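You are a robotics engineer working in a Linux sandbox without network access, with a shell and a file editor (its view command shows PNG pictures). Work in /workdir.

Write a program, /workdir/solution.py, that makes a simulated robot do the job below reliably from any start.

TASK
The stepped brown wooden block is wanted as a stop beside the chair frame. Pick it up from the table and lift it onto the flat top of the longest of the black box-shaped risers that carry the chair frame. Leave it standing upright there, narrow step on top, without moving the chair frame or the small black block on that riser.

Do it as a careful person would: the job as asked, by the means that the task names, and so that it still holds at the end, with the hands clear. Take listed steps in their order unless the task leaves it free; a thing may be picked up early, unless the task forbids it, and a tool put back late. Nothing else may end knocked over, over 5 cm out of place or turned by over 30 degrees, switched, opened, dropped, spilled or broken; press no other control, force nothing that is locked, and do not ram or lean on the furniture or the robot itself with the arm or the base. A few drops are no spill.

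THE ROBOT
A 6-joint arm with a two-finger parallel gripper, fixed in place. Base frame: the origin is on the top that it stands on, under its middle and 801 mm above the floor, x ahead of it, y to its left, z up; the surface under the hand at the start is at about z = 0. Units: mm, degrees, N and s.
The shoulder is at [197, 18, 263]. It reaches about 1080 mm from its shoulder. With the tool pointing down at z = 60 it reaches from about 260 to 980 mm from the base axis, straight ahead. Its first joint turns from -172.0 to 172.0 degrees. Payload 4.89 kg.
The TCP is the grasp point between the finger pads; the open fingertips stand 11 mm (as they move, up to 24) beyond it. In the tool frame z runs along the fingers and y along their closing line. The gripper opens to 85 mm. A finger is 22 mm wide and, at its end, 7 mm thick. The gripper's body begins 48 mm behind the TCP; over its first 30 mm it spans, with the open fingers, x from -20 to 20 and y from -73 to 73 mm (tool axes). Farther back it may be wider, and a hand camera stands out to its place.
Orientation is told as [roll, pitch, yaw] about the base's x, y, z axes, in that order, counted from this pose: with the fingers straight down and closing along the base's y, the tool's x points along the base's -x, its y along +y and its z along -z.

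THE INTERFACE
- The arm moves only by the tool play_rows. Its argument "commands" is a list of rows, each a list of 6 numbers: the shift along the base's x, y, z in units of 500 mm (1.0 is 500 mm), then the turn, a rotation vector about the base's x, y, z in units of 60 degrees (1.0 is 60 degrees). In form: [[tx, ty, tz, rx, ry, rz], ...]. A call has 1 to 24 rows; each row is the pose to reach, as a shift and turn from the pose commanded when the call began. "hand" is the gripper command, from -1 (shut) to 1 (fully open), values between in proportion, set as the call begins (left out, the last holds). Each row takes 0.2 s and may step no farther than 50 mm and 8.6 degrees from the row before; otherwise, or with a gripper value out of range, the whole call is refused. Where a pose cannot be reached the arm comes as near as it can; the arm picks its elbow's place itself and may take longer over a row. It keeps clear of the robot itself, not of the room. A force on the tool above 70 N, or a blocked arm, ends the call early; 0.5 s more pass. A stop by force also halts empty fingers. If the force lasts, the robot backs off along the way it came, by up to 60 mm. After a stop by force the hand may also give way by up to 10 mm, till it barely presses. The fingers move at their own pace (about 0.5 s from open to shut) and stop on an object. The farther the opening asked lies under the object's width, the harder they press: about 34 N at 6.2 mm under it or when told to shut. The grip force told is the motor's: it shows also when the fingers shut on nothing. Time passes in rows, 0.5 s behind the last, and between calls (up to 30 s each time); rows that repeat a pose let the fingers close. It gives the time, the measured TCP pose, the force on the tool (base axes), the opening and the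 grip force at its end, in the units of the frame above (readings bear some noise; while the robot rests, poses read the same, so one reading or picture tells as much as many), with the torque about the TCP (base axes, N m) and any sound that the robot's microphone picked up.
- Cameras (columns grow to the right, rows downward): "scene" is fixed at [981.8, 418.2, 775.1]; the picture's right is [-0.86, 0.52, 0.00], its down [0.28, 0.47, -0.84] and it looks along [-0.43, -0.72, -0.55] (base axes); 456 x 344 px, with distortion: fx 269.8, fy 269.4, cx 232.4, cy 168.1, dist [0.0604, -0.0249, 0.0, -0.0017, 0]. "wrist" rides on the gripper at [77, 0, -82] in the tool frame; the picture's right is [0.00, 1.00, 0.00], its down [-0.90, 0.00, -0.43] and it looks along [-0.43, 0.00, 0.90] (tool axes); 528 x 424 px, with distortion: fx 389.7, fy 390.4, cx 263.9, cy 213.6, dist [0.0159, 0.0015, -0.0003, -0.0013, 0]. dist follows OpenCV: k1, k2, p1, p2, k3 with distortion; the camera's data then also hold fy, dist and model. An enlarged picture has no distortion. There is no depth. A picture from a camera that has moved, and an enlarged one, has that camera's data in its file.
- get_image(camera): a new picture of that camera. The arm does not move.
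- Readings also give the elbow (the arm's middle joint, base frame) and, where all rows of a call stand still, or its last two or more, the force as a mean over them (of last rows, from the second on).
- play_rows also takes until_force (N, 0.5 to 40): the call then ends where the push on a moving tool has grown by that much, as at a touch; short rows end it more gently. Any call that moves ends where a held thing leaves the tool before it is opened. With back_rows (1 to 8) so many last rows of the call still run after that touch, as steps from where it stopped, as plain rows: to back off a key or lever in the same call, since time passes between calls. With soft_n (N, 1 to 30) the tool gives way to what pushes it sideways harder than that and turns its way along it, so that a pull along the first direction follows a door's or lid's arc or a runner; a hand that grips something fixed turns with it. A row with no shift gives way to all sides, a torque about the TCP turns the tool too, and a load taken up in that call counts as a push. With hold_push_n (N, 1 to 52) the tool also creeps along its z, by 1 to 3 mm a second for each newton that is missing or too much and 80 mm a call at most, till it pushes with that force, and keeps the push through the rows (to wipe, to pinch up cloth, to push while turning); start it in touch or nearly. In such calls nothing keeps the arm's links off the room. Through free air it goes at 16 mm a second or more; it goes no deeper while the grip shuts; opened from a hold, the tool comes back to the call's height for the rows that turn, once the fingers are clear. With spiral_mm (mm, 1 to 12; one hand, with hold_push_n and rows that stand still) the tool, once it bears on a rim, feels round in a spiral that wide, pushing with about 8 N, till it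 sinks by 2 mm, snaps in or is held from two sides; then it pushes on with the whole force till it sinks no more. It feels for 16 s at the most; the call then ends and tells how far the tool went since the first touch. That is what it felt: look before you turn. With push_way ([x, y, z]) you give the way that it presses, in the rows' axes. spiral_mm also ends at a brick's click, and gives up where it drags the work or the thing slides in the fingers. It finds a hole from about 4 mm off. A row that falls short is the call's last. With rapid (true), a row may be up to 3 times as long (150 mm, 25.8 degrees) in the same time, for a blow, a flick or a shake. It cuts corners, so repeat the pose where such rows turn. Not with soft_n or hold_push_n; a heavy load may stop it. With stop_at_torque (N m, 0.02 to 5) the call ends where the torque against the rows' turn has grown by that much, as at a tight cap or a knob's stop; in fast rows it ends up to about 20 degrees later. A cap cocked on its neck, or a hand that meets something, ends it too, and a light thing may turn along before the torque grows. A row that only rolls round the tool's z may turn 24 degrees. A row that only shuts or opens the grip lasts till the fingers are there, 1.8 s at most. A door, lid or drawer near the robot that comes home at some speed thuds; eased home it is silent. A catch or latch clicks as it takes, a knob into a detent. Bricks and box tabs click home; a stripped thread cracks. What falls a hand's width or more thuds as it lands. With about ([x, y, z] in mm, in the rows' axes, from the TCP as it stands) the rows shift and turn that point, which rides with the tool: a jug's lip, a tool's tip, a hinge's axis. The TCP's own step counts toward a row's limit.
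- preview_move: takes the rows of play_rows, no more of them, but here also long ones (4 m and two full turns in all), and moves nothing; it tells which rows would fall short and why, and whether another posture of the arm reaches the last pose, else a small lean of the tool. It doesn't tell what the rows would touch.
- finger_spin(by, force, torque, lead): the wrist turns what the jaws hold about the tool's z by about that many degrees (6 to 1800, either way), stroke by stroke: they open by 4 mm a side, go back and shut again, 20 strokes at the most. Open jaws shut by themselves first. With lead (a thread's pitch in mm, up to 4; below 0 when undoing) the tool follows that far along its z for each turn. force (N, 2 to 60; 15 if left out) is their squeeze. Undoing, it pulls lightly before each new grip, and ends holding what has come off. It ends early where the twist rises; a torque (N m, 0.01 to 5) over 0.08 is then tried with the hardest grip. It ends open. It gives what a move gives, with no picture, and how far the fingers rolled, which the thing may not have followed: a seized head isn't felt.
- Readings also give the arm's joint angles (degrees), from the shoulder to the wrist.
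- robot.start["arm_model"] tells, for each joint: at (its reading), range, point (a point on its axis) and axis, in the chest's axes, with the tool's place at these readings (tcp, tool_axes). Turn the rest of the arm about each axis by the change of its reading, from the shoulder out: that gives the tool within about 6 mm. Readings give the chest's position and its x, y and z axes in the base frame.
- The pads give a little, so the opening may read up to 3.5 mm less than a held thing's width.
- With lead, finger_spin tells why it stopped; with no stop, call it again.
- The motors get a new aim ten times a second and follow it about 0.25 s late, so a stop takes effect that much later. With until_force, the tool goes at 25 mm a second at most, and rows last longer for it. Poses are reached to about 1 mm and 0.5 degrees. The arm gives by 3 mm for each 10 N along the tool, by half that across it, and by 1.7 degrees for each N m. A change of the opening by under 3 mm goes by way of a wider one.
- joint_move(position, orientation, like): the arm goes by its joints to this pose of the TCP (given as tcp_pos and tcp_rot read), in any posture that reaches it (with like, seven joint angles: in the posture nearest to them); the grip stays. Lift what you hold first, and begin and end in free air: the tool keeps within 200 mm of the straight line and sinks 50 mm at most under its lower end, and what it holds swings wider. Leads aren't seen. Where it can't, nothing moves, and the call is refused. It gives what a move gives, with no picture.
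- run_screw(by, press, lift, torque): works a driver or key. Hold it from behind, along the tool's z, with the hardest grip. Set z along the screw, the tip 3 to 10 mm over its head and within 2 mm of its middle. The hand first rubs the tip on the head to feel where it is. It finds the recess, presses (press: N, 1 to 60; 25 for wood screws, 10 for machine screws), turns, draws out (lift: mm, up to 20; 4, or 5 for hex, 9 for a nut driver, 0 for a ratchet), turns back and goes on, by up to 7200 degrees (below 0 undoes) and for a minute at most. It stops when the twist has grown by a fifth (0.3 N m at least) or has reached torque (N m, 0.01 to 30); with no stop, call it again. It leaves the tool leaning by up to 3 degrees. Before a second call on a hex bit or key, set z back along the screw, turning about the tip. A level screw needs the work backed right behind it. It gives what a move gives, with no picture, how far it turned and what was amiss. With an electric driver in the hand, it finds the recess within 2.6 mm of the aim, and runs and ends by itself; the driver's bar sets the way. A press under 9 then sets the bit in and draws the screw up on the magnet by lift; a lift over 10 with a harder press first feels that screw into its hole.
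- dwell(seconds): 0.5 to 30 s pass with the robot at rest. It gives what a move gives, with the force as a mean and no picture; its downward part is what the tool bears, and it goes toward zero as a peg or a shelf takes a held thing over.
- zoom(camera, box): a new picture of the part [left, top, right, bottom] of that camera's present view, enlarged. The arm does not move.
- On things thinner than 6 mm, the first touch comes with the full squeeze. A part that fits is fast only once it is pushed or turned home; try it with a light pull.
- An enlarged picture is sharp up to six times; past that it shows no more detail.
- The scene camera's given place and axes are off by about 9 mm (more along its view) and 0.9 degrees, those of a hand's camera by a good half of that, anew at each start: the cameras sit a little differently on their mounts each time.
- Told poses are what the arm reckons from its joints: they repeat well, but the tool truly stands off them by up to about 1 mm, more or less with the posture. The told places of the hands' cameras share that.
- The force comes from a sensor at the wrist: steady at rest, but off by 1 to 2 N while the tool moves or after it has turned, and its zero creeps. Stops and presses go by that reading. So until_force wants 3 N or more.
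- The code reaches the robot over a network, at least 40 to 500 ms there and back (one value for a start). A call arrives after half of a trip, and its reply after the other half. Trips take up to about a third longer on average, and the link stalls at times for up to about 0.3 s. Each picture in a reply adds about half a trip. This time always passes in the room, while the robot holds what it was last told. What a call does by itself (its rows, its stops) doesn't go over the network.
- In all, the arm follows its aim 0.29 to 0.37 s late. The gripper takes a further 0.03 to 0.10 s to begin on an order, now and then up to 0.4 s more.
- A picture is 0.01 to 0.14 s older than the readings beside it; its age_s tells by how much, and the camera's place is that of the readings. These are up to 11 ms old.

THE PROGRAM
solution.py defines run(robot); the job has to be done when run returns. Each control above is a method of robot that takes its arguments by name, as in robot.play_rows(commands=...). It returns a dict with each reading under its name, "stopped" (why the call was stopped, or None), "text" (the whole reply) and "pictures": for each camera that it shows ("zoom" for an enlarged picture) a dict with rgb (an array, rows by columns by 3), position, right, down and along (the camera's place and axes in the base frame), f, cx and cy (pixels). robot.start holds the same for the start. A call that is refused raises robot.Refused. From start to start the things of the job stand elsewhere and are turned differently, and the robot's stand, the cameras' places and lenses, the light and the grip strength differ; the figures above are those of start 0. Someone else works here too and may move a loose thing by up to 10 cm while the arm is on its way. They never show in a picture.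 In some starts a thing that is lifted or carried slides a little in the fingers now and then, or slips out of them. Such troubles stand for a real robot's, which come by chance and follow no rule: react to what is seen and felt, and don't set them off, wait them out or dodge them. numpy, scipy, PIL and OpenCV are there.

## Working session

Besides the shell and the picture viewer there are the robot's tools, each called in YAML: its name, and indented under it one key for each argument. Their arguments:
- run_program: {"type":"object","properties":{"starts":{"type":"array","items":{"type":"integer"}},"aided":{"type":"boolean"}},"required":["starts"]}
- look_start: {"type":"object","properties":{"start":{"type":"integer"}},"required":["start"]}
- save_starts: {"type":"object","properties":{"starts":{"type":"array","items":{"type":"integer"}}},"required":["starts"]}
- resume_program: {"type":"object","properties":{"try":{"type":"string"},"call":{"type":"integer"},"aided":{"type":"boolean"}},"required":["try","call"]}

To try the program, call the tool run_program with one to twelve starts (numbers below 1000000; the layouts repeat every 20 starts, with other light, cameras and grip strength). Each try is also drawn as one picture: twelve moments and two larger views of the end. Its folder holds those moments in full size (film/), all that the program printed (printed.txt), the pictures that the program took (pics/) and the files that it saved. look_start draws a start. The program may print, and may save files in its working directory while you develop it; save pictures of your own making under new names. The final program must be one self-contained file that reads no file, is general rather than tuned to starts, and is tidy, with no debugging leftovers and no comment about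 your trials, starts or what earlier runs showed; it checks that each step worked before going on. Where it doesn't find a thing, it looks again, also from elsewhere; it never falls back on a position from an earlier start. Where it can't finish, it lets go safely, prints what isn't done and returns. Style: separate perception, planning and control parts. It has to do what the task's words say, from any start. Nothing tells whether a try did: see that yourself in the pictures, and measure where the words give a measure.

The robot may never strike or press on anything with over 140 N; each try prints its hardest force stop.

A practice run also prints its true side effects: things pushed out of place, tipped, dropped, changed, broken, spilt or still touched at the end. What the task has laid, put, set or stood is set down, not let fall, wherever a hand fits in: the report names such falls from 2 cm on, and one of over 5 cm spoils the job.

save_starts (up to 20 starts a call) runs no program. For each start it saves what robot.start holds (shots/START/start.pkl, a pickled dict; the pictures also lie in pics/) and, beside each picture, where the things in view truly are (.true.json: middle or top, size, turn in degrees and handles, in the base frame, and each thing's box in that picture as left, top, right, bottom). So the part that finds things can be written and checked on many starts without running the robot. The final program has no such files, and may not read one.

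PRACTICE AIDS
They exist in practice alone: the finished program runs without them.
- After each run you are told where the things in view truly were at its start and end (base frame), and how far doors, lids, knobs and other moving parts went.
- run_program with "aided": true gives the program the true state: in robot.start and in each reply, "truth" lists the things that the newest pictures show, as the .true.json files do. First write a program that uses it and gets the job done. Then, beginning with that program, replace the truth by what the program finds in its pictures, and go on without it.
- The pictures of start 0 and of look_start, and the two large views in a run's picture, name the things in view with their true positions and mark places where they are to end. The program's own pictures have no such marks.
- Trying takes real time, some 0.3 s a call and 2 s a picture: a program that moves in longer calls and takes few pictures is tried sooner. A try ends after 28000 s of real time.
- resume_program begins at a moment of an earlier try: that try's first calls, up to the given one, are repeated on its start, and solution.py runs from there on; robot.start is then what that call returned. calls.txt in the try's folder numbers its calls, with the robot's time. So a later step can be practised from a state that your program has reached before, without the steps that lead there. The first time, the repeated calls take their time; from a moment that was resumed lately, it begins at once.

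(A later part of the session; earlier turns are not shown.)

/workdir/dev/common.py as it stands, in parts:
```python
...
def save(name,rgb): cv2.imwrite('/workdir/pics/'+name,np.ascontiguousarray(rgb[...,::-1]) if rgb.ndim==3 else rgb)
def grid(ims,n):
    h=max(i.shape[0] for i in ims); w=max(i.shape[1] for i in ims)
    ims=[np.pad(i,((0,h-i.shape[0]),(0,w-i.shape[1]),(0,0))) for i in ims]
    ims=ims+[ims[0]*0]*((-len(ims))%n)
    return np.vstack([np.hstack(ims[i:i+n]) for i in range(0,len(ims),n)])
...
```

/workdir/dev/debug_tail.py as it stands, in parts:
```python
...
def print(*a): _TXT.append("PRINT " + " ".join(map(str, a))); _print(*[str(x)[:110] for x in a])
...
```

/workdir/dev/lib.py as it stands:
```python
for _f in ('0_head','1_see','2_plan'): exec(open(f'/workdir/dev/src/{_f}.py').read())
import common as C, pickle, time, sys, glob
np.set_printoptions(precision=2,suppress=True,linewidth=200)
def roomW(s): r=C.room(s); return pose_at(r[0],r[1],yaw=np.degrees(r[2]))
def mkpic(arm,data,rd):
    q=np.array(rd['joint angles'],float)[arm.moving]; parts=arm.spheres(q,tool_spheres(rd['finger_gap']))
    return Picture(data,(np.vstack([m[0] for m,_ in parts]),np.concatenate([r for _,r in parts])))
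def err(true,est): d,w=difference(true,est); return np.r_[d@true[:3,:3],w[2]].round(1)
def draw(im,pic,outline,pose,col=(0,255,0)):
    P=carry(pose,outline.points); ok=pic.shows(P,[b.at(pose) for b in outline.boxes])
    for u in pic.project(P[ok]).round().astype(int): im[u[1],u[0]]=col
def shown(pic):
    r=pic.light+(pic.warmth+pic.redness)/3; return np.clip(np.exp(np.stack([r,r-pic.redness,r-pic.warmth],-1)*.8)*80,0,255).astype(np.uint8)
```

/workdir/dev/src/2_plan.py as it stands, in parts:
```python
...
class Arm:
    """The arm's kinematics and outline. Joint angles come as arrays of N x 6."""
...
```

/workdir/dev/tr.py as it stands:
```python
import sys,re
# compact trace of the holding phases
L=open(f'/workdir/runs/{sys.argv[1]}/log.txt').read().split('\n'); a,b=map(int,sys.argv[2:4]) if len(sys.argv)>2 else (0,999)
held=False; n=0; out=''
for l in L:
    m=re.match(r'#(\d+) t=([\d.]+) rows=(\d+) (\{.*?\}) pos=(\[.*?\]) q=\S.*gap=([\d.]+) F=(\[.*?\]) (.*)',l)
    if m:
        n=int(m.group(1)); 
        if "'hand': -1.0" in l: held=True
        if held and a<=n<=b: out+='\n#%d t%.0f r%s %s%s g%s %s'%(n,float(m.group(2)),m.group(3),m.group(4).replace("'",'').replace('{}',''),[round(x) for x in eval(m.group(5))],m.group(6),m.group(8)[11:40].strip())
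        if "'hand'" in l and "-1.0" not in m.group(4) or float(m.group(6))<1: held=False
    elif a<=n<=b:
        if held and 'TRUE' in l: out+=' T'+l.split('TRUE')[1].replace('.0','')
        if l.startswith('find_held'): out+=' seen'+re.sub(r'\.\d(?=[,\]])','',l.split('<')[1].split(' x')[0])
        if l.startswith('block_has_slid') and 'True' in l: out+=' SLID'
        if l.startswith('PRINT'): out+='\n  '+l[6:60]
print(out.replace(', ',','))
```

```bash
cd /workdir; python3 dev/tr.py 014_start8 0 125; python3 dev/tr.py 014_start5;  python3 dev/tr.py 014_start9
```

```text
#18 t59 r3 {hand: -1.0}[361,-199,53] g37.3 
#19 t61 r5 [360,-200,122] g37.3  T [354,-210,106] yaw 56 tilt 3 seen1.01 [353,-208,109] SLID
#21 t68 r17 [240,172,293] g37.6  T [234,171,275] yaw 26 tilt 21 seen1.02 [233,170,277] SLID
#23 t73 r12 [60,313,254] g37.6  T [49,314,238] yaw -3 tilt 2 seen1.02 [49,313,241] SLID
#25 t77 r2 [60,314,255] g37.6  T [48,314,239] yaw -3 tilt 2 seen1.02 [48,314,241] SLID
#27 t80 r2 [60,314,255] g37.6  T [48,314,239] yaw -3 tilt 2 seen1.02 [48,314,242] SLID
#29 t83 r2 [60,313,254] g37.6  T [48,313,239] yaw -3 tilt 2 seen1.02 [48,313,241] SLID
#31 t86 r2 [60,314,254] g37.6  T [48,314,239] yaw -3 tilt 2 seen1.02 [48,314,241] SLID
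  Setback: the block keeps sliding in the fingers.
#33 t88 r3 {hand: -1.0}[60,314,254] g37.6 
#34 t93 r14 [279,105,222] g37.6 
#35 t96 r14 [359,-199,122] g37.6 
#36 t101 r23 {until_force: 4}[360,-200,53] g37.6 row 20: the force on the tool
#37 t103 r3 {hand: 0.46}[360,-200,53] g62.7 
#49 t142 r3 {hand: -1.0}[359,-199,53] g37.6 
#50 t144 r5 [360,-199,122] g37.3  T [353,-209,106] yaw 53 tilt 2 seen1.00 [351,-207,109] SLID
#52 t149 r17 [315,42,204] g0.0 row 12: the held thing left t
  Setback: stopped in row 12: the held thing left the to
#53 t150 r3 {hand: -1.0}[316,41,204] g0.0 
#64 t182 r3 {hand: -1.0}[359,-48,53] g37.3 
#65 t184 r5 [358,-48,121] g37.3  T [351,-57,106] yaw 52 tilt 3 seen1.01 [350,-56,108] SLID
#67 t189 r14 [244,177,266] g37.3  T [236,177,249] yaw 5 tilt 13 seen1.02 [235,176,250] SLID
#69 t193 r10 [146,266,273] g0.0 row 8: the held thing left th
  Setback: stopped in row 8: the held thing left the too
#70 t195 r3 {hand: -1.0}[148,265,273] g0.0 
  The block rests on its front; setting it on the other 
#82 t228 r3 {hand: -1.0}[268,133,24] g73.9 
#83 t230 r5 [266,131,92] g73.9  T [263,130,86] yaw 26 tilt 90 seen0.77 [262,128,86]
#85 t238 r22 [429,96,106] g77.5  T [419,106,56] yaw 35 tilt 103 seen0.20 [429,105,94]
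  Setback: the block is not seen in its grip.
#87 t240 r3 {hand: -1.0}[429,96,106] g77.5 
#88 t246 r22 [269,133,87] g0.0 row 22: the held thing left t
  Setback: stopped in row 22: the held thing left the to
  The block rests on its front; setting it on the other 
  Setback: the block is no longer where it was seen.
  The block rests on its front; setting it on the other 
#109 t311 r3 {hand: -1.0}[324,86,24] g73.9 
#110 t313 r5 [323,86,92] g0.0 row 5: the held thing left th
  Setback: the block slipped from its grip.
#111 t315 r3 {hand: -1.0}[323,86,92] g0.0 
  The block rests on its front; setting it on the other 
#123 t351 r3 {hand: -1.0}[321,84,24] g73.9 
#124 t353 r5 [319,83,92] g73.9  T [315,81,86] yaw 28 tilt 90 seen0.77 [314,79,86]

#17 t62 r3 {hand: -1.0}[314,-219,53] g37.2 
#18 t65 r5 [315,-219,122] g37.2  T [307,-229,107] yaw 54 tilt 2 seen1.02 [308,-228,108] SLID
#20 t72 r17 [234,163,273] g37.2  T [229,161,254] yaw 33 tilt 24 seen1.02 [230,160,256] SLID
#22 t78 r14 [62,314,256] g37.2  T [49,314,241] yaw -3 tilt 2 seen1.03 [50,314,242] SLID
#24 t82 r2 [61,315,256] g37.2  T [49,315,241] yaw -3 tilt 2 seen1.03 [51,315,242] SLID
#26 t85 r2 [62,314,256] g37.2  T [49,314,240] yaw -3 tilt 2 seen1.03 [50,314,241] SLID
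#28 t89 r2 [62,314,256] g37.2  T [50,314,241] yaw -3 tilt 2 seen1.03 [51,314,242] SLID
#30 t93 r2 [61,314,256] g37.2  T [49,314,240] yaw -3 tilt 2 seen1.03 [50,314,242] SLID
  Setback: the block keeps sliding in the fingers.
#32 t96 r3 {hand: -1.0}[61,314,256] g37.2 
#33 t100 r14 [306,121,211] g37.6 
#34 t104 r14 [314,-218,122] g37.6 
#35 t109 r23 {until_force: 4}[314,-219,53] g37.6 row 20: the force on the tool
#36 t111 r3 {hand: 0.46}[314,-219,54] g62.8 
#48 t154 r3 {hand: -1.0}[315,-218,53] g37.2 
#49 t157 r5 [314,-219,121] g37.2  T [306,-229,106] yaw 52 tilt 3 seen1.02 [307,-229,106]
#51 t163 r18 [249,182,299] g37.2  T [243,179,280] yaw 36 tilt 22 seen1.02 [244,179,281]
#53 t169 r14 [64,315,257] g37.2  T [51,314,241] yaw -2 tilt 2 seen1.02 [52,314,242]
#55 t171 r1 {until_force: 6}[64,313,247] g37.2 
#56 t174 r12 {until_force: 4}[64,314,214] g37.2 row 11: the force on the tool T [51,314,198] yaw -3 tilt 2 seen1.03 [52,314,199] SLID
#58 t177 r3 {hand: 0.46}[64,314,214] g62.4 
  Done: the block stands upright on the long riser,besi

  Setback: the block did not come between the fingers.
#28 t86 r3 {hand: -1.0}[402,96,38] g36.8 
#29 t88 r5 [402,96,107] g0.0 
  Setback: the block slipped from its grip.
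#30 t89 r3 {hand: -1.0}[402,96,107] g0.0 row 1: the held thing left th
#41 t120 r3 {hand: -1.0}[398,98,39] g36.8 
#42 t122 r5 [398,98,106] g36.4  T [398,99,105] yaw 98 tilt 2 seen0.89 [397,98,106]
#44 t128 r19 [343,-16,173] g22.4 
#45 t129 r19 [343,-16,173] g0.0 row 2: the held thing left th
  Setback: stopped in row 2: the held thing left the too
#46 t131 r3 {hand: -1.0}[343,-16,173] g0.0 
#58 t165 r3 {hand: -1.0}[342,-16,40] g37.6 
#59 t167 r5 [342,-16,110] g37.6  T [343,-17,107] yaw -8 tilt 2 seen0.84 [341,-16,107]
#61 t172 r16 [293,-211,253] g37.6  T [294,-210,250] yaw 40 tilt 3 seen0.81 [293,-210,250]
#63 t177 r9 [260,-404,244] g37.2  T [263,-402,240] yaw 44 tilt 4 seen0.85 [261,-403,240]
#65 t179 r1 {until_force: 6}[261,-406,235] g37.2 
#66 t182 r12 {until_force: 4}[261,-404,205] g37.2 row 10: the force on the tool T [264,-403,200] yaw 44 tilt 3 seen0.85 [262,-403,200]
#68 t184 r3 {hand: 0.46}[261,-404,205] g62.4 
  Done: the block stands upright on the long riser,besi
```

```bash
cd /workdir; python3 - <<'E'
import pickle,glob
for d in sorted(glob.glob('runs/01[04]_start*')):
    st,L=pickle.load(open(d+'/log.pkl','rb'))
    print(d,sorted({(round(rd['finger_gap']),round(rd['grasp_force'])) for c,r,rd in L if rd['grasp_force']>3}))
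E
```

```text
runs/010_start0 [(36, 33), (37, 33)]
runs/010_start1 [(36, 29), (36, 30), (37, 29), (37, 30), (38, 30), (74, 29), (74, 30)]
runs/010_start14 [(37, 26)]
runs/010_start2 [(37, 23), (37, 24)]
runs/014_start2 [(37, 24)]
runs/014_start3 [(37, 27), (37, 28)]
runs/014_start4 [(36, 38), (37, 37), (37, 38), (74, 37), (74, 38)]
runs/014_start5 [(37, 40), (37, 41)]
runs/014_start6 [(37, 19), (37, 20), (38, 20)]
runs/014_start7 [(37, 21), (37, 22)]
runs/014_start8 [(36, 43), (37, 43), (37, 44), (38, 43), (38, 44), (74, 43), (74, 44), (78, 44)]
runs/014_start9 [(36, 20), (37, 20), (37, 21), (38, 20)]
```

```bash
cd /workdir; sed -n 14,36p runs/014_start9/log.txt | grep -v seeming | cut -c1-170; cat > dev/t_log.py <<'E'
from lib import *
def load(d):
    st,L=pickle.load(open(f'/workdir/runs/{d}/log.pkl','rb')); arm=Arm(st); out=[]
    for c,r,rd in L:
        p=r['pictures'][c]; p['rgb']=cv2.imdecode(p['rgb'],1); out.append((p,rd,[t for t in r.get('truth',[]) if 'stepped' in t['name']]))
    return arm,out
if __name__=='__main__':
    arm,L=load(sys.argv[1]); ims=[L[int(i)][0]['rgb'] for i in sys.argv[2:]]
    g=C.grid(ims,min(len(ims),3)); C.save('m.png',cv2.resize(g,None,fx=.75,fy=.75,interpolation=cv2.INTER_AREA))
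E
cd dev; python3 t_log.py 014_start9 5 6 7
```

```text
#8 picture 4 wrist TRUE [403.0, 96.0, 37.0] yaw 96.0 tilt 0
find_block 0.9s [<0.69 [403.4, 94.6, 37.0] x[-0.11, 0.99, 0.0] up[0.0, 0.0, 1.0]>, <0.60 [403.3, 94.5, 37.0] x[-0.11, 0.99, 0.0] up[0.0, 0.0, -1.0]>, <0.55 [403.3, 94.6, 
#9 t=30.1 rows=15 {} pos=[356.5, 141.7, 239.9] q=[7, -21, 0, 140, 125, 97, 52] gap=85.2 F=[1.2, -0.9, -0.5]  
#10 picture 5 wrist TRUE [403.0, 96.0, 37.0] yaw 96.0 tilt 0
find_block 0.9s [<0.77 [404.7, 96.5, 37.0] x[-0.1, 0.99, 0.0] up[0.0, 0.0, 1.0]>, <0.54 [404.6, 96.6, 37.0] x[0.1, -0.99, 0.0] up[0.0, 0.0, -1.0]>, <0.47 [404.5, 96.6, 37
find_loose_things 0.0s []#0
find_loose_things 0.0s []#0
agree 0.4s True
grip_and_spot 5.5s [[0.0, 0.0, 0.0] x[-1.0, 0.0, 0.0] up[0.0, 0.0, -1.0], [276.7, -422.3, 197.0] x[-0.97, -0.26, 0.0] up[0.0, 0.0, 1.0]]#2
#11 t=40.1 rows=14 {} pos=[420.3, 239.5, 179.9] q=[18, 3, 0, 131, 138, 94, -11] gap=85.2 F=[0.1, -0.3, 0.3]  
#12 t=44.0 rows=14 {} pos=[403.7, 95.4, 122.1] q=[-6, 1, 0, 144, 146, 90, -102] gap=85.2 F=[-1.6, 0.4, 0.8]  
#13 t=45.8 rows=3 {'hand': 0.46} pos=[403.9, 95.6, 122.0] q=[-6, 1, 0, 144, 146, 90, -102] gap=62.0 F=[-1.5, 0.4, 0.5]  
#14 picture 6 wrist TRUE [403.0, 96.0, 37.0] yaw 96.0 tilt 0
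block_is_there 2.3s True
#15 t=50.8 rows=5 {'until_force': 8} pos=[404.3, 95.6, 36.9] q=[-6, 20, 0, 147, 168, 90, -102] gap=62.0 F=[-0.2, -0.3, 0.3]  
#16 picture 7 wrist TRUE [403.0, 96.0, 37.0] yaw 96.0 tilt 0
block_is_there 1.6s False
```

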